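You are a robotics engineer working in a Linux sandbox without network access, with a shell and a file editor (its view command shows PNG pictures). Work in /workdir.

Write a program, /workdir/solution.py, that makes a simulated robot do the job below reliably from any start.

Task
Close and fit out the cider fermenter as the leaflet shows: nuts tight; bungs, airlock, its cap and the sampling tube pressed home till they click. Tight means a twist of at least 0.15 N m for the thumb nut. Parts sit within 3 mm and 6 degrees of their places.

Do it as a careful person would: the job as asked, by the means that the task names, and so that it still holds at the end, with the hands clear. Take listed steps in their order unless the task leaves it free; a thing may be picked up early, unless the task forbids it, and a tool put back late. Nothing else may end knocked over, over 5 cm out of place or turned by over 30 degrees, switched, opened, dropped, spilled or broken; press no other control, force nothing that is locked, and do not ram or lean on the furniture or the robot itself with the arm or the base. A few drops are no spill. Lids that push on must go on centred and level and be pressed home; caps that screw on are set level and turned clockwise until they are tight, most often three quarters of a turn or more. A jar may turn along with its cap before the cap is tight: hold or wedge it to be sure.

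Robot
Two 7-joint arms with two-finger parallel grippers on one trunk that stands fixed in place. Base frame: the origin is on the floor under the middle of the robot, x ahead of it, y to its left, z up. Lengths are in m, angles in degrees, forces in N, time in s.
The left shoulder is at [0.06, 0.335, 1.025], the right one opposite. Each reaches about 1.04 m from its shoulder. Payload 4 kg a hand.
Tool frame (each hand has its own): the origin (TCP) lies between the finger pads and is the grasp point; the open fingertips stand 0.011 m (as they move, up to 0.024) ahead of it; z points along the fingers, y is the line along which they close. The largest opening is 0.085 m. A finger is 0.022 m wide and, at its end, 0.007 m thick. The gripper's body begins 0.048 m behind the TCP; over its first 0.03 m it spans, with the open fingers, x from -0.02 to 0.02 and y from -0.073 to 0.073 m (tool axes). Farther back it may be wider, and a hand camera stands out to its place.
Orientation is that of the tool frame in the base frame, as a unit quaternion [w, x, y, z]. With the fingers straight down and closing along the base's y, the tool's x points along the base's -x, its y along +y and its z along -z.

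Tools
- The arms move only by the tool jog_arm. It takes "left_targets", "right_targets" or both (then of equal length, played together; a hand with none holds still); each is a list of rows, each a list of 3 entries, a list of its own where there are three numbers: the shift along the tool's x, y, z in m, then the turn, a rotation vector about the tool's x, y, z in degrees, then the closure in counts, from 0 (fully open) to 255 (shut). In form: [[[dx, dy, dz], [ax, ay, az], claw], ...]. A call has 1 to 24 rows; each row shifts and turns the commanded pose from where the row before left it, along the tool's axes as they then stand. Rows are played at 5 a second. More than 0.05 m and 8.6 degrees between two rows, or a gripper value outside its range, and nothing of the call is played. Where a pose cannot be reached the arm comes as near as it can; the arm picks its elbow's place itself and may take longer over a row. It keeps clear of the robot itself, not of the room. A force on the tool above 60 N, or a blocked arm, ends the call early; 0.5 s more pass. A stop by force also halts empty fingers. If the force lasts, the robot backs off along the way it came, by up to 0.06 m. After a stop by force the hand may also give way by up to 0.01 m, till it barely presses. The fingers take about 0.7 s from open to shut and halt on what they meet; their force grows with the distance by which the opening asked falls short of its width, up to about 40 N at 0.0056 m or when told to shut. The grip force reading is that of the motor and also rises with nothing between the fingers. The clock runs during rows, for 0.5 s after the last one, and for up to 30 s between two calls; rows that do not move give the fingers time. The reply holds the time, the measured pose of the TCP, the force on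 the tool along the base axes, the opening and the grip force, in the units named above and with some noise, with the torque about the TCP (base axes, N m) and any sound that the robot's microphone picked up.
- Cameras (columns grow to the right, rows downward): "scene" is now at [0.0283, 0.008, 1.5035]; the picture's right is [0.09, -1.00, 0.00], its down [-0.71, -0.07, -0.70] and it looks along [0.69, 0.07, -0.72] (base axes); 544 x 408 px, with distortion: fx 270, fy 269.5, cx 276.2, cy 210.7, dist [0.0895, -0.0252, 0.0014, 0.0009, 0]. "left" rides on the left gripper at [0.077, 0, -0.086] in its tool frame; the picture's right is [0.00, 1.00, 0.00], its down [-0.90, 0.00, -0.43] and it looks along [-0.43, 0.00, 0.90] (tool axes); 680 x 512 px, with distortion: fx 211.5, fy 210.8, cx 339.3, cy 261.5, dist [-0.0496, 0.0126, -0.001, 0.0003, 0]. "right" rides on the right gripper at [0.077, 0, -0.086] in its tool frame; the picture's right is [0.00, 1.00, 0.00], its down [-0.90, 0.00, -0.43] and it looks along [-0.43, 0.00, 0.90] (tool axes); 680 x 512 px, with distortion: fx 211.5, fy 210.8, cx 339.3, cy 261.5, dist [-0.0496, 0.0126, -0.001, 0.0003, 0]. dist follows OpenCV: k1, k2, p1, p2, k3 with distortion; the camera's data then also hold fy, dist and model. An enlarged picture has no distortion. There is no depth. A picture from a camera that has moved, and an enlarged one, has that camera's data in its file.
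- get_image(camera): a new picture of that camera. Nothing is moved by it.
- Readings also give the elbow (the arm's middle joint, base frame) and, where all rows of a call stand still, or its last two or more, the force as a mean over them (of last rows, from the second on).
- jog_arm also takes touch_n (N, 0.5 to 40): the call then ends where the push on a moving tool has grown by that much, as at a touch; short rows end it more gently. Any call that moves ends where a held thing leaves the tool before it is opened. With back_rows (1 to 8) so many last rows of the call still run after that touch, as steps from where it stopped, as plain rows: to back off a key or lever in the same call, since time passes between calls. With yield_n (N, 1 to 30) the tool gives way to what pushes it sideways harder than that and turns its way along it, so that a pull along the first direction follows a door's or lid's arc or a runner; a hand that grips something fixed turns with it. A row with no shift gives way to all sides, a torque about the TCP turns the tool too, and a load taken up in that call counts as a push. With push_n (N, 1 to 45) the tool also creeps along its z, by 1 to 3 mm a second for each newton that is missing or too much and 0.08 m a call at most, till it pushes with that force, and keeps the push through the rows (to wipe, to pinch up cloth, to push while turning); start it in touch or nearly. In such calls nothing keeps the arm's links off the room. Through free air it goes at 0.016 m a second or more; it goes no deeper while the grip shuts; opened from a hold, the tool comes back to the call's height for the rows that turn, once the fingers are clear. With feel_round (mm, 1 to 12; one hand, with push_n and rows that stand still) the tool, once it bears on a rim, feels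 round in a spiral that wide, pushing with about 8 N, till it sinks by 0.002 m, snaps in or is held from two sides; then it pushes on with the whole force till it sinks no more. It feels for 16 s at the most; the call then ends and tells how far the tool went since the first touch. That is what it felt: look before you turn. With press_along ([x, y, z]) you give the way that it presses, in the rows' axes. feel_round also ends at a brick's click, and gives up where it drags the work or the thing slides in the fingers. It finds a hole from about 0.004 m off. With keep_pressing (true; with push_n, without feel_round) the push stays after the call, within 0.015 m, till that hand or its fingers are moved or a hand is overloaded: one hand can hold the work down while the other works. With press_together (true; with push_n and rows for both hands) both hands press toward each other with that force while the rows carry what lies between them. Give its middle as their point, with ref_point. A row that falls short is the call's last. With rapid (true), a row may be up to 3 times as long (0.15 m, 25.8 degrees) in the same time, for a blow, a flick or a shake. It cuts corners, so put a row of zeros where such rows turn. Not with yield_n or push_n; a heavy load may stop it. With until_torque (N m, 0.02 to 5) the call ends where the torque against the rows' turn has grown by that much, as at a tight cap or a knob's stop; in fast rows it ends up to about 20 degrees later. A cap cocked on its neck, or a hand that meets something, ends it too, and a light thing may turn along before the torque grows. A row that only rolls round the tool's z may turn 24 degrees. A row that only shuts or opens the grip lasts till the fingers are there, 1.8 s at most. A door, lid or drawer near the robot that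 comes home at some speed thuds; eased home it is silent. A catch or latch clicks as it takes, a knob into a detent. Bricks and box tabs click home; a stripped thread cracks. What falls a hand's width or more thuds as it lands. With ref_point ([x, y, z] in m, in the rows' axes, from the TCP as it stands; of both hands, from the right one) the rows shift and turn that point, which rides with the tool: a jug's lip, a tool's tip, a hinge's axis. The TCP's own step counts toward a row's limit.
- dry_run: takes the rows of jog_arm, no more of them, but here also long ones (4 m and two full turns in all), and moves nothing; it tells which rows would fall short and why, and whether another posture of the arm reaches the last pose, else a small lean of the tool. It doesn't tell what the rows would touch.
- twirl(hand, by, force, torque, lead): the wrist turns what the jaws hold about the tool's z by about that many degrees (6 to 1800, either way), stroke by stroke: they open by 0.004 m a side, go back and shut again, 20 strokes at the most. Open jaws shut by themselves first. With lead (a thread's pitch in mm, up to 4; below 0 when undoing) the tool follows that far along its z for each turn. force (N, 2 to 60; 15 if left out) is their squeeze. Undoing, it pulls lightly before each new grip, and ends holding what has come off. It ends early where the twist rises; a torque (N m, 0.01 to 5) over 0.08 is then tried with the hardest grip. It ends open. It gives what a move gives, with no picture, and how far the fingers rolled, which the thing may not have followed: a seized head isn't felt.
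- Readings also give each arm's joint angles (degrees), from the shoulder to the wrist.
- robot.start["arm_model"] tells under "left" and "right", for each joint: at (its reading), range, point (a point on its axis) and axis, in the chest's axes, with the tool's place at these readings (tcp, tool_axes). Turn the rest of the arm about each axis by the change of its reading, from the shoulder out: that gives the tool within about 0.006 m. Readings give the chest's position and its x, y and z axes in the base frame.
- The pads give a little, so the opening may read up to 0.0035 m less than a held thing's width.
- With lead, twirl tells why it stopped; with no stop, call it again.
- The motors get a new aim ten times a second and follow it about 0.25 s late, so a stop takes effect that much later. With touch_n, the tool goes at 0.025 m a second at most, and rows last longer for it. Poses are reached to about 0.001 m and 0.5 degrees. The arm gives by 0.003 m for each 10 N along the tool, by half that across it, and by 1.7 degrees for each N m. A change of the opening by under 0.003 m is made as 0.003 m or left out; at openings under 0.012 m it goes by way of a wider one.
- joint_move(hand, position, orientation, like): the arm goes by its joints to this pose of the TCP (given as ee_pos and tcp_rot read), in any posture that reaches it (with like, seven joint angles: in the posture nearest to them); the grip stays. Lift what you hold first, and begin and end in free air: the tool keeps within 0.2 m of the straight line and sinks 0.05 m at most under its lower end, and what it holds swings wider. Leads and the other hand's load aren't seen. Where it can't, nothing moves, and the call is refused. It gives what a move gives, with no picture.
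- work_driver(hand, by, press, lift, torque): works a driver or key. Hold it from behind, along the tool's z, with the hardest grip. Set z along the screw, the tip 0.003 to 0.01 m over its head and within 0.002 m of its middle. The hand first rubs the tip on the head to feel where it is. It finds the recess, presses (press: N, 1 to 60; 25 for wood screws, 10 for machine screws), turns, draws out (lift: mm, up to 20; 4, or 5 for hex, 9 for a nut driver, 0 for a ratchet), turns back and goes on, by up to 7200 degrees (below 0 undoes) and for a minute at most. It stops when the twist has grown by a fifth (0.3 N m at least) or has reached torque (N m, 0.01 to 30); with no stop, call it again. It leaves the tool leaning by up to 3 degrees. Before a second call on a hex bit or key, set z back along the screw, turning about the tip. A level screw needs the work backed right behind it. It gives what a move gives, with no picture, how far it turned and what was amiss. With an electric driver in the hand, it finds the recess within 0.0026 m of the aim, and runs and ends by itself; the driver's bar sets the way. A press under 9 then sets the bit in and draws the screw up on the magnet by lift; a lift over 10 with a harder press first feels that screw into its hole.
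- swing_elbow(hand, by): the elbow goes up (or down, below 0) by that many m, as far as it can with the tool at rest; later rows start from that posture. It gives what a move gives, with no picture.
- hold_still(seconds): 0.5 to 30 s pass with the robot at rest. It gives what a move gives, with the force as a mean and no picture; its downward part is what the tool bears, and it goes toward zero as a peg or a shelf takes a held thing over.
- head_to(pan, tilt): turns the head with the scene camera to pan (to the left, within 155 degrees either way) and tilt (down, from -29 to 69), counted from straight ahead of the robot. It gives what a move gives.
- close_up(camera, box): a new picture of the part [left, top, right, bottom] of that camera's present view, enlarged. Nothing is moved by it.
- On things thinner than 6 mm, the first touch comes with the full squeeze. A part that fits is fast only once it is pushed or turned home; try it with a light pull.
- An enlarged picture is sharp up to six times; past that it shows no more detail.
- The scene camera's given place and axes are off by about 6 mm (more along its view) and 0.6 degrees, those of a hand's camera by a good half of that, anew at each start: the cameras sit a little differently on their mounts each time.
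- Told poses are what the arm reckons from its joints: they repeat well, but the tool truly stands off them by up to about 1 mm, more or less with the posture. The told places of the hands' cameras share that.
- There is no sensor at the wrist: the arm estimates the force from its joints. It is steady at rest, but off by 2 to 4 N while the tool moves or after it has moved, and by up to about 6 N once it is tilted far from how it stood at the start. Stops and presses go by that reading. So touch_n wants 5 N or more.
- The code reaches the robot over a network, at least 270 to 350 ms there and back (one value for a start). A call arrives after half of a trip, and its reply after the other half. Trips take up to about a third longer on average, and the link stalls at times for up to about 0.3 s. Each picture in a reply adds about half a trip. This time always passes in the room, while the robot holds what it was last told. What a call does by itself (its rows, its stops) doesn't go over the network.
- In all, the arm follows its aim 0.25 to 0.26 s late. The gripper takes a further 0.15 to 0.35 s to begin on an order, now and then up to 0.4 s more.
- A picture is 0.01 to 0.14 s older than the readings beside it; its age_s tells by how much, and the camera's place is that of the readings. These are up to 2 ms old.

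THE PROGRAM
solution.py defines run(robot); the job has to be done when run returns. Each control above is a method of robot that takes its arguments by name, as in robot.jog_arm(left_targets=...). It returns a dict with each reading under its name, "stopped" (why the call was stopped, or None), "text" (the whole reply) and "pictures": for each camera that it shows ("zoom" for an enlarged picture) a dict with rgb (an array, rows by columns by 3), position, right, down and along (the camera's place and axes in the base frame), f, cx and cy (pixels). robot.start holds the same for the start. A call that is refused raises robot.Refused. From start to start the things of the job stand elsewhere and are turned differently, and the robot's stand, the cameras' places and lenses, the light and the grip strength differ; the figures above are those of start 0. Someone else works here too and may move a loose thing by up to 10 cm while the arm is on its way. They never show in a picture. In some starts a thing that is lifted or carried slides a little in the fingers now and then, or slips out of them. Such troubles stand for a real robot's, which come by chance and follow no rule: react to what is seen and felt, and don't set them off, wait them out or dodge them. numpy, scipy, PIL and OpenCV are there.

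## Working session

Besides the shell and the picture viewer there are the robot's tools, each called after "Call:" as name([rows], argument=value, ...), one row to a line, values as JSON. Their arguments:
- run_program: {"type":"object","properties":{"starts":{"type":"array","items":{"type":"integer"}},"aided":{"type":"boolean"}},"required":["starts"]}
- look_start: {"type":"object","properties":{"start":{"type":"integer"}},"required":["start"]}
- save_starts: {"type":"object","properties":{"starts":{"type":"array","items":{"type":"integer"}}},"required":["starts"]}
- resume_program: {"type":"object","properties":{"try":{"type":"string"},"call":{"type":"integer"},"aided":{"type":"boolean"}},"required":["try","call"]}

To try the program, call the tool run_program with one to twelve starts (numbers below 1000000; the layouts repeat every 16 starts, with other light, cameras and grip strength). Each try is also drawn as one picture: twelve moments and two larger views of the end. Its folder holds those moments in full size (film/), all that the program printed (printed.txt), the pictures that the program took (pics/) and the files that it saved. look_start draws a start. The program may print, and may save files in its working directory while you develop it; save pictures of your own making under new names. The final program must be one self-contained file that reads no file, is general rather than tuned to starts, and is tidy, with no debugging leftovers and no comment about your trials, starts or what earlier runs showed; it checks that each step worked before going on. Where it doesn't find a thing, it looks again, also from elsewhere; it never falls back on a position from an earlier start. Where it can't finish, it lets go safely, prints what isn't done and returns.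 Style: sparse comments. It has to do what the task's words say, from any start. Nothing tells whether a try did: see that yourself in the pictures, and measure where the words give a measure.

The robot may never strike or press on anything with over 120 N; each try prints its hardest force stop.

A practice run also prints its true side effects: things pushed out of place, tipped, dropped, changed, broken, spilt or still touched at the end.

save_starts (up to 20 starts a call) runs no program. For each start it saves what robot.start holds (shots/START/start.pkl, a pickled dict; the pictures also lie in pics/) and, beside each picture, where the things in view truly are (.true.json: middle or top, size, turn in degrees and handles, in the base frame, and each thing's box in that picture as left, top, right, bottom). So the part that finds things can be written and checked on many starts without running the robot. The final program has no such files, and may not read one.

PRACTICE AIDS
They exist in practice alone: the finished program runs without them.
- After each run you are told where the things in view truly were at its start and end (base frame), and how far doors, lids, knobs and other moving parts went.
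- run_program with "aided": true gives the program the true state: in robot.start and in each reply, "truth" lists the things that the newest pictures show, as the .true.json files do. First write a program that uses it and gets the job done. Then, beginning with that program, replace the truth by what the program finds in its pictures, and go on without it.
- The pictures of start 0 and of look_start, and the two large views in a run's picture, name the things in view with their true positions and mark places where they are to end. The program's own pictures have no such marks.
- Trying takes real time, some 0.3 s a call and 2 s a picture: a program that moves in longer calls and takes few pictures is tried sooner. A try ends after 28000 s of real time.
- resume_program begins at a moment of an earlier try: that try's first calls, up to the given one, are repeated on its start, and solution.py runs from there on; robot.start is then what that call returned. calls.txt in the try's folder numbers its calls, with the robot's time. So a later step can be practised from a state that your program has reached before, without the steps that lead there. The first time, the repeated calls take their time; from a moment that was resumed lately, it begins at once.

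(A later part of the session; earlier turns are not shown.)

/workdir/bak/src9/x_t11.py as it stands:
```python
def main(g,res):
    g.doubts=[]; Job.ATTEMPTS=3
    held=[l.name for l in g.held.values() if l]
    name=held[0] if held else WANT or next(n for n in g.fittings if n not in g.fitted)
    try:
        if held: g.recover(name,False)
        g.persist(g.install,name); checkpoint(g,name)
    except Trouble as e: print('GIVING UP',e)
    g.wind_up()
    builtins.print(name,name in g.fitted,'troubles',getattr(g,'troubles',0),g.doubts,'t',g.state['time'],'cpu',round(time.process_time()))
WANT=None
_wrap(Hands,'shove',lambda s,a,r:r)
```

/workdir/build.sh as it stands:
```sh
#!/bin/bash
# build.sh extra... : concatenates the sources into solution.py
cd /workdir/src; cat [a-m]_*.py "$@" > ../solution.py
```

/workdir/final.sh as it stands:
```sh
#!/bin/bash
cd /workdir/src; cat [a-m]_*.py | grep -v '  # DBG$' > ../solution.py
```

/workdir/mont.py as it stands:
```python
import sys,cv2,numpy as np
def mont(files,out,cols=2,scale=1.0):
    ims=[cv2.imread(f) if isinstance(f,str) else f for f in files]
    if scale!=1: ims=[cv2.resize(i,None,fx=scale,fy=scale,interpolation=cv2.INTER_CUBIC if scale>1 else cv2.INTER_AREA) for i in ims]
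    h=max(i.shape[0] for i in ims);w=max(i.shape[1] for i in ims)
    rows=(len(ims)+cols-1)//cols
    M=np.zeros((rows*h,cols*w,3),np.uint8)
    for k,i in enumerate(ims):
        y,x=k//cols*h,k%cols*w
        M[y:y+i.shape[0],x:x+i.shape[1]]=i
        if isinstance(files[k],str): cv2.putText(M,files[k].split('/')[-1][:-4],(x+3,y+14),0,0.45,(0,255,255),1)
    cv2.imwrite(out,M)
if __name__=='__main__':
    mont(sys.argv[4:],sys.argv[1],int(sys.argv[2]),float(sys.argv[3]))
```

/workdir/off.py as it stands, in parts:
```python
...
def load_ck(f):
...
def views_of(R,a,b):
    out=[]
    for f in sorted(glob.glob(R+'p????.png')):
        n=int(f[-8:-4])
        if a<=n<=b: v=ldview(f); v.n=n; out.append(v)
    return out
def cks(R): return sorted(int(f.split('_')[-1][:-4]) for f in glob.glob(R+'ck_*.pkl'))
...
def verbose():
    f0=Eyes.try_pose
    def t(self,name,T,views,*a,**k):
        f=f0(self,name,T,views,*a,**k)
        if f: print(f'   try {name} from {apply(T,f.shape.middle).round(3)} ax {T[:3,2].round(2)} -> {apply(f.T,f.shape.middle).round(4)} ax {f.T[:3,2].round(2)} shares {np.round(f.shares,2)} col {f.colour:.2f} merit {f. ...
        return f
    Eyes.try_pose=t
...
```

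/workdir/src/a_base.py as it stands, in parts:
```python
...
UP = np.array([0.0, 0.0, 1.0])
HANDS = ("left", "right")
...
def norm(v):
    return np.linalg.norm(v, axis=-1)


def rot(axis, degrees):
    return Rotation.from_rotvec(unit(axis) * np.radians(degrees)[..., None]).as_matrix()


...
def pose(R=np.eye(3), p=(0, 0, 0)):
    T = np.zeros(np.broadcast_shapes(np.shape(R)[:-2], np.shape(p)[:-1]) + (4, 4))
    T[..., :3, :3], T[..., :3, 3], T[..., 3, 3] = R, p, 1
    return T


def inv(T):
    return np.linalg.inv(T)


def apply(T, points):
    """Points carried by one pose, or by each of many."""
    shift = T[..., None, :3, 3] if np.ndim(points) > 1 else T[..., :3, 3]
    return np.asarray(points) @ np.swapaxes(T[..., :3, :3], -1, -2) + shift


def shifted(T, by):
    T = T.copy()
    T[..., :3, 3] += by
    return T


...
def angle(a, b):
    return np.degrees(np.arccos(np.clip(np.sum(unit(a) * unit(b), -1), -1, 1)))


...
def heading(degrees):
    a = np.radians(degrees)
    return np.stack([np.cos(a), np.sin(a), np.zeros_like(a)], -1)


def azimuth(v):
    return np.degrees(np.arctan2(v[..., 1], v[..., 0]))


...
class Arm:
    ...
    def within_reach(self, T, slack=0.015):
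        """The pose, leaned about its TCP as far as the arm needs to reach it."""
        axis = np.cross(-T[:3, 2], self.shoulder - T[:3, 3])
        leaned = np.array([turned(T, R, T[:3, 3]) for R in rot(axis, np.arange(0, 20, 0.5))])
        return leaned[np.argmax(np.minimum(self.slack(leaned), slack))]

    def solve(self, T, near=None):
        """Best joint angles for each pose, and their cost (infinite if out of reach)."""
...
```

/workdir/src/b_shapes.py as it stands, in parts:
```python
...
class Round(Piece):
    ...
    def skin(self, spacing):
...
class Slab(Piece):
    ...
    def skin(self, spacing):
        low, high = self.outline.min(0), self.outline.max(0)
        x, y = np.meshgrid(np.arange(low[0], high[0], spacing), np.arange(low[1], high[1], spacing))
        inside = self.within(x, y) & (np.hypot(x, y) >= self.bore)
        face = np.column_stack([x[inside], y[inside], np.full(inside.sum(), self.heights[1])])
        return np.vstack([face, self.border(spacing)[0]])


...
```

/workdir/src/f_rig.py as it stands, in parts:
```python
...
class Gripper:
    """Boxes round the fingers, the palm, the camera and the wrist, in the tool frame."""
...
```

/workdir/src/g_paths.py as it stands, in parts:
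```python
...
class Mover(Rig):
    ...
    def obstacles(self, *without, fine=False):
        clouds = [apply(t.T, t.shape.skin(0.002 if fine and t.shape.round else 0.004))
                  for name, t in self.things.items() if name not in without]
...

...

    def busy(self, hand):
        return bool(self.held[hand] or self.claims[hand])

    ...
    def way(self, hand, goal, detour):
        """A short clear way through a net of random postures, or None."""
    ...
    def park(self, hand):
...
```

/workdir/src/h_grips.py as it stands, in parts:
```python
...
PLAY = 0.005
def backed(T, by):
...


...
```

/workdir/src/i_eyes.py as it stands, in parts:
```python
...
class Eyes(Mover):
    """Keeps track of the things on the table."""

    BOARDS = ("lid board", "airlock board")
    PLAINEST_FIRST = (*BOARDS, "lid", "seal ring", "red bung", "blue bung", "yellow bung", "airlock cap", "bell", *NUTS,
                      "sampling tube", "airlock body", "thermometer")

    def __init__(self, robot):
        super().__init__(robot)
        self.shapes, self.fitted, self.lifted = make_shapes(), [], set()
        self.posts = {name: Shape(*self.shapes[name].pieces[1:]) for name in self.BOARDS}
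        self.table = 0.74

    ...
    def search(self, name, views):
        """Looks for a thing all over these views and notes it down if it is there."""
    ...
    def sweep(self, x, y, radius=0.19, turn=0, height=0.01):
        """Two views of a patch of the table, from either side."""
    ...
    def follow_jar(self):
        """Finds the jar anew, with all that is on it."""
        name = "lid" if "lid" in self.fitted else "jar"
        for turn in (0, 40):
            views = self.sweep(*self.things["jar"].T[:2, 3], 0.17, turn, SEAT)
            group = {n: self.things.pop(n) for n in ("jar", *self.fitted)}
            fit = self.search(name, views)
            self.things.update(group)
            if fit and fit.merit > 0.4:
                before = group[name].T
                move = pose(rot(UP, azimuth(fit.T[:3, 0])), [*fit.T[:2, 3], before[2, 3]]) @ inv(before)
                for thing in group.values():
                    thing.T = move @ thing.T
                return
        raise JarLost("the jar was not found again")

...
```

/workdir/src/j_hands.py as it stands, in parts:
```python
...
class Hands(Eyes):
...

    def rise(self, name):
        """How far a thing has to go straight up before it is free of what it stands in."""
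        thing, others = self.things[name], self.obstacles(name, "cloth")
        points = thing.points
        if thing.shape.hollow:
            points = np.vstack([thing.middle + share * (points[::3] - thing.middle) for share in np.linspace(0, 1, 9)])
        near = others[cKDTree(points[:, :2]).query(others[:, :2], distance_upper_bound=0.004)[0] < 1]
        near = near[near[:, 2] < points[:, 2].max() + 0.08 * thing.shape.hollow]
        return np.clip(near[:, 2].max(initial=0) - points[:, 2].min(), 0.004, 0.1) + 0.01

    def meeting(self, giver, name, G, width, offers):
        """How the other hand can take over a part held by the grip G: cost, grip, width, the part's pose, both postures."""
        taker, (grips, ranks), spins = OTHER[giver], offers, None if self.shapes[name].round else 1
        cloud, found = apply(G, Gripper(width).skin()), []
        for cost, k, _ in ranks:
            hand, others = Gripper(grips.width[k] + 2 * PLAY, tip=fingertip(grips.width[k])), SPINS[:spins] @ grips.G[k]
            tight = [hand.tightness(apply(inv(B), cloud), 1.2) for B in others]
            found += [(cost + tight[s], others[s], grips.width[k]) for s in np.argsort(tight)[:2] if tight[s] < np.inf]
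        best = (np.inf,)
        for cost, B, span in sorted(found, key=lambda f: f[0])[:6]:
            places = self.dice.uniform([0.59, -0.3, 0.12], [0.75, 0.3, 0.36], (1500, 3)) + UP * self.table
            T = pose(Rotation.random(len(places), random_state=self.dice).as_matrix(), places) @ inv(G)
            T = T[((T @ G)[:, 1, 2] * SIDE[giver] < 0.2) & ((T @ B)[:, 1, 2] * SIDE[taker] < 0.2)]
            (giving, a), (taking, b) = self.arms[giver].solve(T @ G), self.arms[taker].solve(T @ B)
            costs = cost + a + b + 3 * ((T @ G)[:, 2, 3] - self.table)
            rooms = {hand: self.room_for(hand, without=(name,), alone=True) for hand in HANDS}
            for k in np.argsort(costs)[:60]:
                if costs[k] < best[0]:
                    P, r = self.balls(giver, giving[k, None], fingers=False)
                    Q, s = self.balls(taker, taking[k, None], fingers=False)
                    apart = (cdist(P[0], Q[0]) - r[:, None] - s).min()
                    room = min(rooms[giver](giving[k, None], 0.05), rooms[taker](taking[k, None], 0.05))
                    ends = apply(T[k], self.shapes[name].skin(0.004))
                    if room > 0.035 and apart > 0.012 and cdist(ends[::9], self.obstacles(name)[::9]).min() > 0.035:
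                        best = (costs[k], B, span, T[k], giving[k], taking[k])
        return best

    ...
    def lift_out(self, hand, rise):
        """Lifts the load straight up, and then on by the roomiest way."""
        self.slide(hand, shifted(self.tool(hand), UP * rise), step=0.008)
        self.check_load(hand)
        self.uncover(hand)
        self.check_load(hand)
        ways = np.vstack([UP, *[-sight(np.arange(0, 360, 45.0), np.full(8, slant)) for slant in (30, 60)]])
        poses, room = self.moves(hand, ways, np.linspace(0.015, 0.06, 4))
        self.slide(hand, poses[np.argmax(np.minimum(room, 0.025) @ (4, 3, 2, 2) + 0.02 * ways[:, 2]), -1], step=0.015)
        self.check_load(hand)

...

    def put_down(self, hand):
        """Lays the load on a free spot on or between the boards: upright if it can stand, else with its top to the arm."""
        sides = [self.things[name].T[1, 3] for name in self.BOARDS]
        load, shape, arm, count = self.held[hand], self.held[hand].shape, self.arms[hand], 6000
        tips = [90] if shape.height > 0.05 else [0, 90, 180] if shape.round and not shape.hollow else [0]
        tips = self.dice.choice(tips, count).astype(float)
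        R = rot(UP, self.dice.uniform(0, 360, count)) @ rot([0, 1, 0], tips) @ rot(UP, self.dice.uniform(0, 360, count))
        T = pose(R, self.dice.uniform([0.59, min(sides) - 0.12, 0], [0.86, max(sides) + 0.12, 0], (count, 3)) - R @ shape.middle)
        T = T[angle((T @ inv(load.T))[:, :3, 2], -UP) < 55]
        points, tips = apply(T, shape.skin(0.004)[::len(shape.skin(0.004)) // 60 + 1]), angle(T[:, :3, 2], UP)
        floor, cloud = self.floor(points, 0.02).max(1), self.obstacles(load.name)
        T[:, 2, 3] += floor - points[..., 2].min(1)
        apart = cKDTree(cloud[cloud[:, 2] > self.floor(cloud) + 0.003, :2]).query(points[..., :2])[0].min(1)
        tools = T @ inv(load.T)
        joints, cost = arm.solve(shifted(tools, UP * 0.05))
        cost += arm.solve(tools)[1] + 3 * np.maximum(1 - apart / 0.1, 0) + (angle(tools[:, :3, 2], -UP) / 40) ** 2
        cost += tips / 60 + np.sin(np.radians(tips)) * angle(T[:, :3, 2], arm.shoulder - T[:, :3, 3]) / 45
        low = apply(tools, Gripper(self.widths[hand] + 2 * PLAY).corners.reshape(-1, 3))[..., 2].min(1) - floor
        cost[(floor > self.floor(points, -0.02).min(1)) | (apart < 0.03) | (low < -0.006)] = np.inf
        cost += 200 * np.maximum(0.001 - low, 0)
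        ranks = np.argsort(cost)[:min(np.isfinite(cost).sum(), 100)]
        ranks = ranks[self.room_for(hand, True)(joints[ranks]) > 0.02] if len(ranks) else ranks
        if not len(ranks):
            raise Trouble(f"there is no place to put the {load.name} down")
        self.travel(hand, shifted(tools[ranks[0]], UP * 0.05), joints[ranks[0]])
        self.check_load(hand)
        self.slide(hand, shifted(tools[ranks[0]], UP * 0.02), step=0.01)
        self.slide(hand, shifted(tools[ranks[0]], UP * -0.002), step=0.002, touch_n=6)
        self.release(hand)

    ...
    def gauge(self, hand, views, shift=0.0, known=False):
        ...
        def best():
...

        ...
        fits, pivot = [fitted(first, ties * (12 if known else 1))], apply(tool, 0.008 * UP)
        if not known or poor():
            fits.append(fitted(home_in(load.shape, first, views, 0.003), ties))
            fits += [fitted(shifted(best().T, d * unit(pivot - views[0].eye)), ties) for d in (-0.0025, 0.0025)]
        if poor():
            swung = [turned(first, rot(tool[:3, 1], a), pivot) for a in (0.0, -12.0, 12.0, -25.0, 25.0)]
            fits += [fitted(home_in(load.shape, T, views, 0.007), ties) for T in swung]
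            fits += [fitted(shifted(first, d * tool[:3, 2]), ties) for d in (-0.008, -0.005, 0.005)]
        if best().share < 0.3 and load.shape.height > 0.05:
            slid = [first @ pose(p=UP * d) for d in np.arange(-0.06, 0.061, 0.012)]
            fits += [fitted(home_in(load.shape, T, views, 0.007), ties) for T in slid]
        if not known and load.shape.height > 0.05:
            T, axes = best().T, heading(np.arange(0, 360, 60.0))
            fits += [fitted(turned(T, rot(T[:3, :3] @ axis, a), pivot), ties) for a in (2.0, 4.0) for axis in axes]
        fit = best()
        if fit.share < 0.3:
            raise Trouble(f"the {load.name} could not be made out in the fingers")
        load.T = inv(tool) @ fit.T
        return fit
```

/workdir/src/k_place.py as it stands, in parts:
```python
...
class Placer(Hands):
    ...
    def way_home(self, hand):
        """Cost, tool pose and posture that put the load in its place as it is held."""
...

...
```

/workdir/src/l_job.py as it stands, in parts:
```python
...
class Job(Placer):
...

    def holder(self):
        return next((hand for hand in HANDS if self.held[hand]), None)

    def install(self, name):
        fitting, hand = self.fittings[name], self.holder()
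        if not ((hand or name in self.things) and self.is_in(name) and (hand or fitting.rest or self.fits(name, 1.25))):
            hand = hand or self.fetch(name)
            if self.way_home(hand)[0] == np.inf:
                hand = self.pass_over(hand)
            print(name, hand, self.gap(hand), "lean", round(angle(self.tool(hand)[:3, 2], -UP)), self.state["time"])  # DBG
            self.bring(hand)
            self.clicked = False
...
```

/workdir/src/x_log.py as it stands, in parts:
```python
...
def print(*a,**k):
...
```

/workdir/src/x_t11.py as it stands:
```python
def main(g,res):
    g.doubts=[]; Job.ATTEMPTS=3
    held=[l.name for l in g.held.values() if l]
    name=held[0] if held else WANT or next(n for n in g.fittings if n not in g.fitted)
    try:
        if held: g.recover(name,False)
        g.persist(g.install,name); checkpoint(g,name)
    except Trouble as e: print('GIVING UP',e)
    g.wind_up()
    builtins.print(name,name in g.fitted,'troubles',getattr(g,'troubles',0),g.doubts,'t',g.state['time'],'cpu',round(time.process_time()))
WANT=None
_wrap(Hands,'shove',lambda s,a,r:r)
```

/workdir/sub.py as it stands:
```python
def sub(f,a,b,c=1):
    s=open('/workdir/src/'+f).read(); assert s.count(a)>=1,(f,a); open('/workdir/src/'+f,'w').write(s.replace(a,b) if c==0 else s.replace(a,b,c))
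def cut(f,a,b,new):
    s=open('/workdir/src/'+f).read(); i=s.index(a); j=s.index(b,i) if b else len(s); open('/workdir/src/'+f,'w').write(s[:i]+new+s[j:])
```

```bash
cd /workdir && cat > /tmp/e4.py <<'EOF'
from sub import *
cut('j_hands.py','        if best().share < 0.3 and load.shape.height','        if not known and load.shape.height','')
cut('j_hands.py','    def put_down(self','        ranks = np.argsort(cost)[:min(','''    def put_down(self, hand):
        """Lays the load on a free spot on or between the boards: upright if it can stand, else with its top to the arm."""
        sides = [self.things[name].T[1, 3] for name in self.BOARDS]
        load, shape, arm, count = self.held[hand], self.held[hand].shape, self.arms[hand], 8000
        tips = [90] if shape.height > 0.05 else [0, 90, 180] if shape.round and not shape.hollow else [0]
        tips, askew = self.dice.choice(tips, count), self.dice.uniform(-60, 60, count) * (np.arange(count) % 4 == 0)
        R = rot(UP, self.dice.uniform(0, 360, count)) @ rot([0, 1, 0], tips + askew) @ rot(UP, self.dice.uniform(0, 360, count))
        T = pose(R, self.dice.uniform([0.59, min(sides) - 0.12, 0], [0.86, max(sides) + 0.12, 0], (count, 3)) - R @ shape.middle)
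        T, tips, askew = (a[angle((T @ inv(load.T))[:, :3, 2], -UP) < 65] for a in (T, tips, askew))
        points = apply(T, shape.skin(0.004)[::len(shape.skin(0.004)) // 60 + 1])
        floor, cloud = self.floor(points, 0.02).max(1), self.obstacles(load.name)
        T[:, 2, 3] += floor - points[..., 2].min(1)
        apart = cKDTree(cloud[cloud[:, 2] > self.floor(cloud) + 0.003, :2]).query(points[..., :2])[0].min(1)
        tools = T @ inv(load.T)
        joints, cost = arm.solve(shifted(tools, UP * 0.05))
        cost += arm.solve(tools)[1] + 3 * np.maximum(1 - apart / 0.1, 0) + (angle(tools[:, :3, 2], -UP) / 40) ** 2
        cost += tips / 60 + np.abs(askew) / 4 + np.sin(np.radians(tips)) * angle(T[:, :3, 2], arm.shoulder - T[:, :3, 3]) / 45
        low = apply(tools, Gripper(self.widths[hand] + 2 * PLAY).corners.reshape(-1, 3))[..., 2].min(1) - floor
        cost[(floor > self.floor(points, -0.02).min(1)) | (apart < 0.03) | (low < -0.006)] = np.inf
        cost += 200 * np.maximum(0.001 - low, 0)
''')
cut('j_hands.py','    def rise(self','    def meeting(','''    def rise(self, name):
        """How far a thing has to go straight up before it is free of what it stands in, short of what overhangs it."""
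        thing, others = self.things[name], self.obstacles(name, "cloth")
        points, headroom = thing.points, np.inf
        if thing.shape.hollow:
            heights = (others[:, 2] - points[:, 2, None])[cdist(points[:, :2], others[:, :2]) < 0.003]
            headroom = heights[heights > 0.02].min(initial=np.inf) - 0.025
            points = np.vstack([thing.middle + share * (points[::3] - thing.middle) for share in np.linspace(0, 1, 9)])
        near = others[cKDTree(points[:, :2]).query(others[:, :2], distance_upper_bound=0.004)[0] < 1]
        near = near[near[:, 2] < points[:, 2].max() + 0.08 * thing.shape.hollow]
        return np.clip(min(near[:, 2].max(initial=0) - points[:, 2].min(), headroom), 0.004, 0.1) + 0.01

''')
sub('j_hands.py','for slant in (30, 60)]])','for slant in (30, 60, 85)]])')
EOF
PYTHONPATH=/workdir python3 /tmp/e4.py; cat > t_tmp.py <<'EOF'
from off import *
for f,hand in (('runs/039_start136/ck_929.pkl','left'),('runs/039_start139/ck_1248.pkl','left')):
    g=load_ck(f); load=g.held[hand]; print(f,load.name,'axis in tool',load.T[:3,2].round(2),'middle',load.middle)
    g.travel=lambda *a,**k:(print('travel',a[1][:3,3],'tool tilt',angle(a[1][:3,2],-UP),'load tilt',angle((a[1]@load.T)[:3,2],UP)),1/0)
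    try: g.put_down(hand)
    except Exception as e: print(repr(e))
    del g.travel
g.strictness=0.9
cost,tool,joints=g.way_home(hand)
over = shifted(tool, UP * (g.fittings[load.name].entry + 0.012))
starts = np.array([shifted(backed(over, b), UP * h) for b, h in ((0, 0.03), (0.02, 0.02), (0.03, 0.04), (0.05, 0.06))])
poses = np.array([g.arms[hand].within_reach(T) for T in starts])
postures, cost = g.arms[hand].solve(poses, joints)
for s in (0.9,0.8,0.7):
    g.strictness=s; print(s,g.way(hand,postures[0],False))
R='runs/039_start137/'; g=load_ck(R+'ck_73.pkl'); g.held={h:None for h in HANDS}; g.lifted.add('seal ring')
V=views_of(R,120,124); f=g.search('seal ring',V); print(f.merit,g.things['seal ring'].middle); t=time.time(); print('rise',g.rise('seal ring'),time.time()-t)
ring=g.things.pop('seal ring'); tree=cKDTree(g.obstacles('cloth'))
for h in np.arange(0,0.08,0.01): print(h.round(2),[round(tree.query(ring.points+UP*h+d*heading(azimuth(g.things['jar'].T[:3,1])))[0].min()*1000) for d in (0,0.01,0.02,0.03,0.04,0.06)])
g=load_ck(R+'ck_148.pkl'); V=views_of(R,151,157); verbose()
for v in (V[:2],V[-2:]): f=g.search('jar',v); print(f and (f.merit,azimuth(f.T[:3,0])))
EOF
./py t_tmp.py | cut -c1-200
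```

```text
runs/039_start136/ck_929.pkl thermometer axis in tool [-0.5  -0.    0.87] middle [-0.002  -0.      0.0268]
travel [0.8123 0.1576 0.8353] tool tilt 64.86030585722247 load tilt 107.28755201550744
ZeroDivisionError('division by zero')
runs/039_start139/ck_1248.pkl sampling tube axis in tool [-0.57  0.   -0.82] middle [0.0186 0.     0.0541]
travel [ 0.6493 -0.3144  0.8249] tool tilt 55.184506427096764 load tilt 90.0
ZeroDivisionError('division by zero')
0.9 None
0.8 [array([-17.7383,  16.2035, -52.9968,  79.0906,  31.3992,  56.0555,  40.5791]), array([  6.157 ,  42.8833, -57.4645,  31.9368,  34.1785,  51.9004,  82.3064]), array([ 42.2201,  52.5398, -17.048 , 
0.7 [array([ 17.6734,  30.5029, -34.7476,  59.7092,  18.4134,  34.2045,  50.6943]), array([ 34.6909,  50.5155, -24.6041,  44.8713,  34.3958,  71.5966,  86.494 ]), array([ 39.6839,  50.4721, -19.4046, 
0.7349515204779558 [0.763  0.0763 0.8482]
rise 0.049460266014955026 0.5703604221343994
0.0 [1, 1, 3, 12, 18, 35]
0.01 [1, 1, 4, 13, 23, 40]
0.02 [3, 2, 6, 14, 24, 44]
0.03 [10, 12, 13, 19, 28, 46]
0.04 [10, 19, 23, 27, 33, 50]
0.05 [9, 16, 22, 26, 32, 47]
0.06 [5, 9, 14, 18, 25, 43]
0.07 [1, 2, 4, 11, 21, 41]
   try jar from [0.708 0.084 0.828] ax [0. 0. 1.] -> [0.7113 0.0834 0.8277] ax [ 0. -0.  1.] shares [0.52] col 0.90 merit 0.36
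   try jar from [0.709 0.105 0.828] ax [0. 0. 1.] -> [0.7134 0.0996 0.8234] ax [0. 0. 1.] shares [0.23 0.26] col 0.90 merit 0.24
   try jar from [0.699 0.08  0.828] ax [0. 0. 1.] -> [0.697  0.0783 0.8265] ax [0. 0. 1.] shares [0.23] col 0.90 merit 0.15
   try jar from [0.689 0.101 0.828] ax [0. 0. 1.] -> [0.6915 0.1025 0.8271] ax [-0.  0.  1.] shares [0.26 0.16] col 0.90 merit 0.22
   try jar from [0.698 0.083 0.828] ax [0. 0. 1.] -> [0.6991 0.0839 0.8229] ax [0. 0. 1.] shares [0.23] col 0.90 merit 0.17
   try jar from [0.948 0.35  0.828] ax [0. 0. 1.] -> [0.9394 0.3435 0.8299] ax [-0.  0.  1.] shares [0.08] col 0.90 merit 0.06
   try jar from [0.926 0.363 0.828] ax [0. 0. 1.] -> [0.9207 0.3462 0.8267] ax [-0.  0.  1.] shares [0.09] col 0.90 merit 0.07
   try jar from [0.928 0.373 0.828] ax [0. 0. 1.] -> [0.9258 0.3682 0.8284] ax [-0.  0.  1.] shares [0.09] col 0.90 merit 0.05
   try jar from [0.927 0.362 0.828] ax [0. 0. 1.] -> [0.9394 0.3707 0.824 ] ax [-0. -0.  1.] shares [0.1] col 0.90 merit 0.06
   try jar from [0.772 0.263 0.828] ax [0. 0. 1.] -> [0.773  0.2607 0.827 ] ax [-0. -0.  1.] shares [0.1  0.07] col 0.90 merit 0.08
   try jar from [0.824 0.238 0.828] ax [0. 0. 1.] -> [0.8321 0.2392 0.8239] ax [-0. -0.  1.] shares [0.07 0.05] col 0.90 merit 0.06
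   try jar from [0.767 0.261 0.828] ax [0. 0. 1.] -> [0.7697 0.2675 0.8227] ax [0. 0. 1.] shares [0.07 0.07] col 0.90 merit 0.07
   try jar from [0.782 0.282 0.828] ax [0. 0. 1.] -> [0.7837 0.2844 0.8238] ax [0. 0. 1.] shares [0.07 0.09] col 0.90 merit 0.08
(np.float64(0.36291045543295614), np.float64(-128.60185910848898))
   try jar from [0.708 0.087 0.828] ax [0. 0. 1.] -> [0.7112 0.0828 0.8284] ax [0. 0. 1.] shares [0.51] col 0.90 merit 0.31
   try jar from [0.71  0.097 0.828] ax [0. 0. 1.] -> [0.7115 0.0964 0.8287] ax [0. 0. 1.] shares [0.28 0.19] col 0.90 merit 0.24
   try jar from [0.7   0.077 0.828] ax [0. 0. 1.] -> [0.6993 0.0758 0.8304] ax [-0. -0.  1.] shares [0.22] col 0.90 merit 0.13
   try jar from [0.704 0.109 0.828] ax [0. 0. 1.] -> [0.7066 0.1095 0.825 ] ax [-0.  0.  1.] shares [0.27 0.17] col 0.90 merit 0.23
   try jar from [0.688 0.092 0.828] ax [0. 0. 1.] -> [0.6949 0.084  0.8314] ax [-0. -0.  1.] shares [0.2  0.19] col 0.90 merit 0.16
   try jar from [0.936 0.291 0.828] ax [0. 0. 1.] -> [0.9397 0.2931 0.8259] ax [0. 0. 1.] shares [0.08] col 0.90 merit 0.06
   try jar from [0.917 0.273 0.828] ax [0. 0. 1.] -> [0.9015 0.2802 0.8274] ax [0. 0. 1.] shares [0.09 0.13] col 0.90 merit 0.10
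   try jar from [0.935 0.263 0.828] ax [0. 0. 1.] -> [0.9418 0.2652 0.8282] ax [-0. -0.  1.] shares [0.08 0.09] col 0.90 merit 0.09
   try jar from [0.968 0.29  0.828] ax [0. 0. 1.] -> [0.9726 0.293  0.8257] ax [-0. -0.  1.] shares [0.11] col 0.90 merit 0.09
   try jar from [0.948 0.35  0.828] ax [0. 0. 1.] -> [0.9394 0.3435 0.8299] ax [-0.  0.  1.] shares [0.08] col 0.90 merit 0.06
   try jar from [0.926 0.363 0.828] ax [0. 0. 1.] -> [0.9207 0.3462 0.8267] ax [-0.  0.  1.] shares [0.09] col 0.90 merit 0.07
   try jar from [0.928 0.373 0.828] ax [0. 0. 1.] -> [0.9258 0.3682 0.8284] ax [-0.  0.  1.] shares [0.09] col 0.90 merit 0.05
   try jar from [0.927 0.362 0.828] ax [0. 0. 1.] -> [0.9394 0.3707 0.824 ] ax [-0. -0.  1.] shares [0.1] col 0.90 merit 0.06
None
```

```bash
cd /workdir && cat > /tmp/e5.py <<'EOF'
from sub import *
sub('j_hands.py','''        points, headroom = thing.points, np.inf
''','''        points, headroom, others = thing.points, np.inf, others[norm(others - thing.middle) < thing.shape.radius + 0.12]
''')
sub('j_hands.py','''            heights = (others[:, 2] - points[:, 2, None])[cdist(points[:, :2], others[:, :2]) < 0.003]
''','''            heights = (others[:, 2] - points[::5, 2, None])[cdist(points[::5, :2], others[:, :2]) < 0.003]
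''')
sub('i_eyes.py','''        for turn in (0, 40):
            views = self.sweep(*self.things["jar"]''','''        for turn in (0, 40):
            if turn and self.holder():
                self.park(self.holder())
            views = self.sweep(*self.things["jar"]''')
cut('l_job.py','    def holder(self)','    def install','')
sub('g_paths.py','''    def busy(self, hand):''','''    def holder(self):
        return next((hand for hand in HANDS if self.held[hand]), None)

    def busy(self, hand):''')
EOF
PYTHONPATH=/workdir python3 /tmp/e5.py; cat > t_tmp.py <<'EOF'
from off import *
R='runs/039_start137/'; g=load_ck(R+'ck_73.pkl'); g.held={h:None for h in HANDS}; g.lifted.add('seal ring')
V=views_of(R,120,124); f=g.search('seal ring',V); t=time.time(); print('rise',g.rise('seal ring'),time.time()-t)
old=dict(globals()); src=open('bak/src8/j_hands.py').read(); a=src.index('    def rise'); b=src.index('    def meeting'); ns=dict(globals()); exec('class O:\n'+src[a:b],ns)
for R in sorted(glob.glob('runs/03[49]_start*/')):
    g=load_ck(R+f'ck_{cks(R)[0]}.pkl'); print(R[5:-1],[(n[:6],round(ns['O'].rise(g,n)*1000),round(g.rise(n)*1000)) for n in g.fittings if n in g.things and abs(ns['O'].rise(g,n)-g.rise(n))>0.001])
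EOF
./py t_tmp.py | cut -c1-200
```

```text
rise 0.053946769114761386 0.030584096908569336
034_start128 []
034_start129 []
034_start130 []
034_start131 []
034_start132 []
034_start133 []
034_start134 []
034_start135 []
039_start136 []
039_start137 []
039_start138 []
039_start139 []
039_start140 []
039_start141 []
039_start142 []
039_start143 []
```

```bash
cd /workdir && ./build.sh x_log.py x_dev.py x_t11.py
```

```text
(no output)
```

Call:
resume_program(try="039_start137", call=73, aided=true)

```text
start 137: the program ran to its end; ended at 487 s after 121 calls; force stops 0; side effects: none; picture: runs/040_start137/film.png
truly, at the start (base frame, m): cider fermenter middle [0.708, 0.106, 0.828], turned -114.0 degrees; seal ring middle [0.843, -0.249, 0.752], turned -59.0 degrees; fermenter lid middle [0.759, 0.413, 0.771], turned -96.0 degrees; airlock bell middle [0.649, -0.291, 0.767], turned -23.0 degrees; thermometer middle [0.715, -0.144, 0.761], turned 174.0 degrees; thumb nut middle [0.619, 0.274, 0.749], turned -72.0 degrees; thumb nut middle [0.567, 0.302, 0.759], turned 27.0 degrees; red bung middle [0.633, 0.533, 0.764], turned -96.0 degrees; blue bung middle [0.627, 0.482, 0.764], turned -96.0 degrees; yellow bung middle [0.539, 0.546, 0.753], turned -69.0 degrees; airlock body middle [0.53, 0.05, 0.756], turned -125.0 degrees; airlock cap middle [0.519, -0.237, 0.757], turned 65.0 degrees; sampling tube middle [0.666, -0.126, 0.81], turned -83.0 degrees; lid board middle [0.715, 0.418, 0.752], turned -96.0 degrees
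truly, at the end (base frame, m): cider fermenter middle [0.708, 0.105, 0.828], turned -114.0 degrees; seal ring middle [0.697, 0.111, 0.891], turned 8.0 degrees; fermenter lid middle [0.759, 0.413, 0.771], turned -96.0 degrees; airlock bell middle [0.649, -0.291, 0.767], turned -23.0 degrees; thermometer middle [0.715, -0.144, 0.761], turned 174.0 degrees; thumb nut middle [0.619, 0.274, 0.749], turned -72.0 degrees; thumb nut middle [0.567, 0.302, 0.759], turned 27.0 degrees; red bung middle [0.633, 0.533, 0.764], turned -96.0 degrees; blue bung middle [0.627, 0.482, 0.764], turned -96.0 degrees; yellow bung middle [0.539, 0.546, 0.753], turned -69.0 degrees; airlock body middle [0.53, 0.05, 0.756], turned -125.0 degrees; airlock cap middle [0.519, -0.237, 0.757], turned 65.0 degrees; sampling tube middle [0.666, -0.126, 0.81], turned -83.0 degrees; lid board middle [0.715, 0.418, 0.752], turned -96.0 degrees
/workdir/runs/039_start137/ck_73.pkl 0.6863703305156059 188.4 [[0.5068, 0.3511, 1.0264], [0.7528, 0.0824, 1.0094]]
seal ring True troubles 1 [] t 487.0 cpu 61
```

```bash
cd /workdir && head -30 runs/040_start137/out.txt | cut -c1-200; ./lg 040_start137 130 140
```

```text
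resumed /workdir/runs/039_start137/ck_73.pkl 188.4 188.1
   find seal ring [0.763  0.0764 0.8486] # 151
   locate seal ring [0.763 0.076 0.848] m0.75 err [-0.1  0.  -0.7] tilt 86/86 # 156
   choose seal ring c8.9 right tilt 60 w11  # 156
   choose_any seal ring none # 156
   seize right ('seal ring', 0.0099) # 164
seal ring right 0.0104 lean 57 428.9
  p[174, 176] place [0.55 0.56] sh [0.4, 0.3] part [0.79 0.4 ] off [-3.4 -0.5  0.4] [1.8 1.  0. ] u0.16
  p[178, 179] place [0.57 0.55] sh [0.5, 0.3] part [0.7  0.64] off [-0.2 -0.6  0.8] [ 0.6 -0.5 -0. ] u0.15
  p[181, 182] place [0.58 0.55] sh [0.3, 0.3] part [0.63 0.71] off [0.  0.2 0.2] [ 0.3 -0.4  0. ] u0.15
  p[185, 186] place [0.55 0.56] sh [0.7, 0.3] part [0.69 0.71] off [-0.1 -0.5 -0.2] [ 0.  -0.3  0. ] u0.15
   entered seal ring [0.9 3.  0.4]
   inspect seal ring [189, 190] [0.69 0.51] [1.74 1.88] [ 0.3 -0.5  0.1]
   is_home seal ring True err [-0.7 -0.4 -0.5] tilt 0/0 # 190
The seal ring is in place.
== checkpoint seal ring: call 190 t=473.6 cpu=61
#130 jm right {to [0.687, -0.522, 1.012], } rows=0 t=340.4 p=[0.6864, -0.5218, 1.0115] q=[-38, 44, -19, 56, -15, 71, 25] F=[-0.8, 1.6, 1.5] gap=0.0209 | 
#131 close_up  {'camera': 'right', 
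#132 jm right {to [0.496, -0.513, 1.026], } rows=0 t=343.6 p=[0.4954, -0.5128, 1.0258] q=[-63, 22, -33, 93, -15, 61, 5] F=[-0.6, 1.5, 0.4] gap=0.0209 | 
#133 close_up  {'camera': 'right', 
#134 jm right {to [0.546, -0.357, 1.031], } rows=0 t=347.6 p=[0.5455, -0.3567, 1.0305] q=[-25, 19, -42, 96, 34, 59, 22] F=[-1.0, -0.5, -0.1] gap=0.0209 | 
#135 close_up  {'camera': 'right', 
#136 jm left {to [0.546, 0.223, 1.031], } rows=0 t=350.1 p=[0.5461, 0.2232, 1.0305] q=[5, 14, 0, 97, -14, 51, -49] F=[-2.3, -0.3, 0.6] gap=0.0853 | 
#137 close_up  {'camera': 'left', 
#138 jm left {to [0.552, 0.084, 1.039], } rows=0 t=356.2 p=[0.5525, 0.0836, 1.039] q=[9, 35, -46, 71, 39, 81, 40] F=[-2.6, 0.7, -2.4] gap=0.0853 | 
#139 close_up  {'camera': 'left', 
#140 jm left {to [0.757, 0.08, 1.031], } rows=0 t=359.9 p=[0.7568, 0.0797, 1.0309] q=[23, 57, -18, 22, 32, 88, 37] F=[-3.6, 0.2, -1.7] gap=0.0853 | 
```

```bash
cd /workdir && grep "try seal" runs/040_start137/log.txt | awk '{m=$NF; if (m>0.25) print}' | head -30; python3 mont.py /tmp/a.png 3 0.6 $(ls runs/040_start137/p00[78]?.png | head -6)
```

```text
   try seal ring [78, 83] at [0.7715 0.0826 0.8019] tilt 86 share 0.58 col 1.00 merit 0.30
   try seal ring [78, 83] at [0.7717 0.0814 0.807 ] tilt 93 share 0.60 col 1.00 merit 0.36
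   try seal ring [78, 83, 85, 87, 89] at [0.771  0.0876 0.8112] tilt 93 share 0.26 col 0.58 merit 0.26
   try seal ring [153, 156] at [0.7629 0.076  0.8483] tilt 86 share 0.75 col 0.95 merit 0.75
   try seal ring [153, 156] at [0.7647 0.0806 0.8504] tilt 86 share 0.58 col 0.86 merit 0.58
```

View /tmp/a.png

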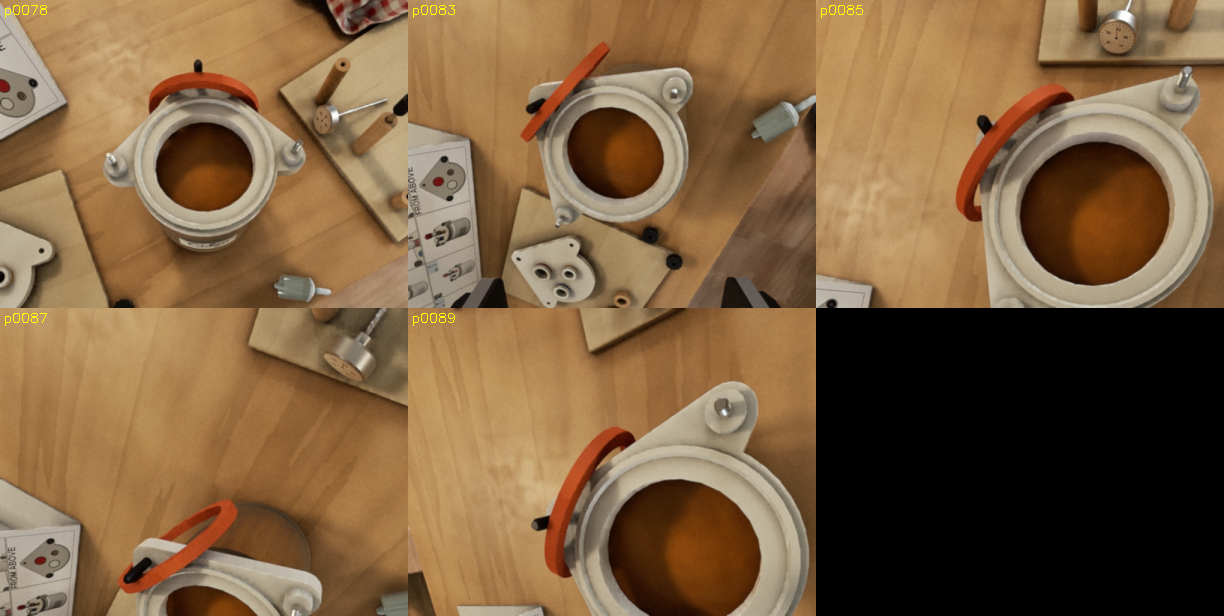

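```bash
cd /workdir && sed -n 1,130p src/e_find.py
```

```text
# ---------------------------------------------------------------- finding shapes in pictures

def agreement(view, shape, poses, blur, screened=False):
    """How well edges and colours of the picture bear out each of some like poses, and how much of the shape shows."""
    first = poses[0]
    points, tangents, patches, colours = shape.sketch(apply(inv(first), view.eye))
    P, pixel = apply(first, points), view.pixel(apply(first, shape.middle))
    step = view.project(P + 0.001 * tangents @ first[:3, :3].T) - view.project(P)
    weights, shades = norm(step) / norm(step).sum(), np.full(len(patches), 1 / max(len(patches), 1))
    if screened:
        weights, shades = weights * view.shows(P), shades * view.shows(apply(first, patches))
    uv = view.project(apply(poses, points))
    edges = (np.sum(view.grain(blur / pixel, uv) * doubled(unit(step)), -1) * view.framed(uv)) @ -weights
    uv, colour = view.project(apply(poses, patches)), np.zeros(len(poses))
    for name in set(colours):
        k = colours == name
        colour += (view.like(name, uv[:, k]) * view.framed(uv[:, k])) @ shades[k]
    return edges, colour, shades.sum()


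def colour_factor(share):
    return np.minimum(share + 0.45, 1) * np.minimum(share / 0.25, 1)


def mouth_sign(views, shape, T):
    """Above zero if the ends of a cup are dark and light as its pose demands."""
    vote = 0.0
    for view in views:
        facing = unit(view.eye - apply(T, shape.middle)) @ T[:3, 2]
        end = apply(T, 0.003 * heading(np.arange(0, 360, 60.0)) + UP * shape.height * (facing > 0))
        wall = apply(T, shape.sketch(apply(inv(T), view.eye))[2])
        if view.shows(end).all() and len(wall):
            inside, around = (sample(view.hues()[..., 2], view.project(P)[None]) for P in (end, wall))
            vote += facing * np.clip(np.median(inside) - np.percentile(around, 80) + 0.45, -0.3, 0.3)
    return vote


def attitudes(shape, fallen=False):
    """Ways in which a shape may stand or lie."""
    if not shape.round:
        turns = rot(UP, np.arange(0, 360, 6.0))
        return np.vstack([turns, turns @ rot([1, 0, 0], 180.0)]) if fallen else turns
    step = 15 if shape.height > 0.05 else 30
    rings = [(8, 60)] if shape.hollow else [(25, 45), (55, 30), (85, step), (110, 30)]
    if fallen:
        rings += [(18, 30), (30, 20), (43, 15), (57, 15), (72, 12), (87, 12)] if shape.hollow else [(145, 45)]
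    axes = [UP, *([] if shape.hollow else [-UP]), *[-sight(np.arange(0, 360.0, s), np.full(360 // s, t)) for t, s in rings]]
    return np.array([align(UP, axis) for axis in np.vstack(axes)])


def sight(towards, slant):
    """The direction that looks down, slanted towards an azimuth."""
    slant = np.radians(slant)[..., None]
    return heading(np.asarray(towards, float)) * np.sin(slant) - UP * np.cos(slant)


def spots(views, shape, supports, count, fallen=False):
    """Places where a patch of the shape's colour and size shows in all views that look there.

    What has fallen may be tilted, and may lie on the jar."""
    main, ring = shape.main, shape.hollow and not fallen
    cell = max(0.003, main.radius / 10)
    r = np.hypot(*np.mgrid[-20:21, -20:21]) * cell / main.radius
    inner, outer = (np.abs(r - 0.9) < 0.1, np.abs(r - 0.5) < 0.2) if ring else (r < 0.6, np.abs(r - 1.5) < 0.35)
    kernel = (inner / inner.sum() - 0.8 * outer / outer.sum()).astype(np.float32)
    images = []
    for view in views:
        free = ~view.covered([(s, T) for s, T in view.screens if s.solid and (not fallen or isinstance(s, Gripper) or s.round)])
        if shape.round and not fallen:
            paper = view.patches(ndimage.binary_opening(free & (view.like("white") > 0.5), iterations=2), supports[0][0], 0.005)
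            free &= ~ndimage.binary_dilation(paper, iterations=5)
        like = view.like(main.colour) * free
        if shape.hollow and fallen:
            like = view.patches(ndimage.binary_opening(like > 0.5), supports[0][0], 0.0003)
        images.append((255 * np.dstack([like, free])).astype(np.uint8))
    rests = -((shape.skin(0.004) - main.middle) @ attitudes(shape, fallen)[:, 2].T).min(0)
    found = []
    for level, there in supports:
        for z in level + np.unique(np.round(rests / 0.008)) * 0.008:
            votes = sum(view.laid_flat(image, z, cell) for view, image in zip(views, images))
            merit = cv2.filter2D(votes[..., 0] / (votes[..., 1] + 1.5), -1, kernel)
            peaks = np.argwhere((merit == cv2.dilate(merit, np.ones((7, 7)))) & (merit > 0.06))
            places = np.column_stack([MAP_CORNER + peaks * cell, np.full(len(peaks), z)])
            found += [(merit[i, j], p) for (i, j), p, ok in zip(peaks, places, there(places)) if ok]
    kept = []
    for _, place in sorted(found, key=lambda f: -f[0]):
        if len(kept) < count and all(norm((place - p)[:2]) > 0.9 * main.radius for p in kept):
            kept.append(place)
    return kept


def likelihood(views, shape, poses, blur):
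    edges, colour, _ = np.mean([np.broadcast_arrays(*agreement(view, shape, poses, blur)) for view in views], 0)
    return (edges + 0.2) * (colour_factor(colour) + 0.3 * colour)


def guesses(views, shape, spot, supports, fallen=False):
    """Likely poses of a shape near a spot, with their merits. Supports are levels and tests of where they lie."""
    main = shape.main
    steps = np.linspace(-1, 1, 9 if shape.round else 13) * main.radius * (0.6 if main.radius < 0.03 else 0.3)
    grid = np.stack(np.meshgrid(steps, steps, [0.0]), -1).reshape(-1, 3) + spot * (1, 1, 0)

    def placed(turns):
        for R in turns:
            rest = -((shape.skin(0.004) - main.middle) @ R[2]).min()
            places = [grid + UP * (level + rest) for level, there in supports
                      if there(grid).any() and abs(level + rest - spot[2]) < 0.05]
            if places:
                poses = pose(R, np.vstack(places) - R @ main.middle)
                merit = likelihood(views, shape, poses, 0.8 * (steps[1] - steps[0]))
                yield merit.max(), poses[merit.argmax()]

    found = list(placed(attitudes(shape, fallen)))
    if fallen and not shape.round:
        leans = [rot(axis, lean) for lean in (10.0, 20.0, 32.0, 45.0) for axis in heading(np.arange(0, 360, 22.5))]
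        found += placed([R @ T[:3, :3] for T in distinct(shape, found, 4) for R in leans])
    return found


def distinct(shape, found, count):
    """The best guesses that differ in their attitudes."""
    kept, axes = [], [2] if shape.round else [0, 2]
    for merit, T in sorted(found, key=lambda f: -f[0]):
        if merit > 0.08 and len(kept) < count and all(angle(K.T[axes, :3], T.T[axes, :3]).max() > 40 for K in kept):
            kept.append(T)
    return kept
```

```bash
cd /workdir && ./final.sh && python3 lint.py; wc -l solution.py; sed -n 1,30p solution.py; awk 'length>130' solution.py | head; grep -n "on_ears\|let_hang\|DBG\|product" solution.py; rm -rf bak/src10; cp -r src bak/src10; cp solution.py bak/final_041.py
```

```text
never loaded: ['_', 'run']
unused in edges {'eye'}
self.* undefined: set()
lines 2754 {120: 71, 130: 0, 140: 0, 150: 0}
2753 solution.py
"""Closes and fits out the cider fermenter in the order of its leaflet."""
import copy
import re
from contextlib import suppress
from itertools import product

import numpy as np
import cv2
from scipy import ndimage
from scipy.sparse.csgraph import dijkstra
from scipy.spatial import cKDTree
from scipy.spatial.distance import cdist
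from scipy.spatial.transform import Rotation

UP = np.array([0.0, 0.0, 1.0])
HANDS = ("left", "right")
SIDE = {"left": 1.0, "right": -1.0}
OTHER = {"left": "right", "right": "left"}
MAX_GAP = 0.085
CAMERA_AT = np.array([0.077, 0.0, -0.086])
CAMERA_AXES = np.array([[0, -0.9023, -0.431], [1, 0, 0], [0, -0.431, 0.9023]])


class Trouble(Exception):
    """A step did not work out."""


class NoWay(Trouble):
    """An arm cannot get to its goal."""

5:from itertools import product
1439:        for kind, ((radius, towards), slant, side) in enumerate(product(edges, np.arange(0, 46, 5.0), (1, -1))):
```

```bash
cd /workdir && cmp solution.py bak/final_041.py && python3 lint.py; wc -l solution.py; ls runs | tail -5
```

```text
never loaded: ['_', 'run']
unused in edges {'eye'}
self.* undefined: set()
lines 2754 {120: 71, 130: 0, 140: 0, 150: 0}
2753 solution.py
039_start140
039_start141
039_start142
039_start143
040_start137
```

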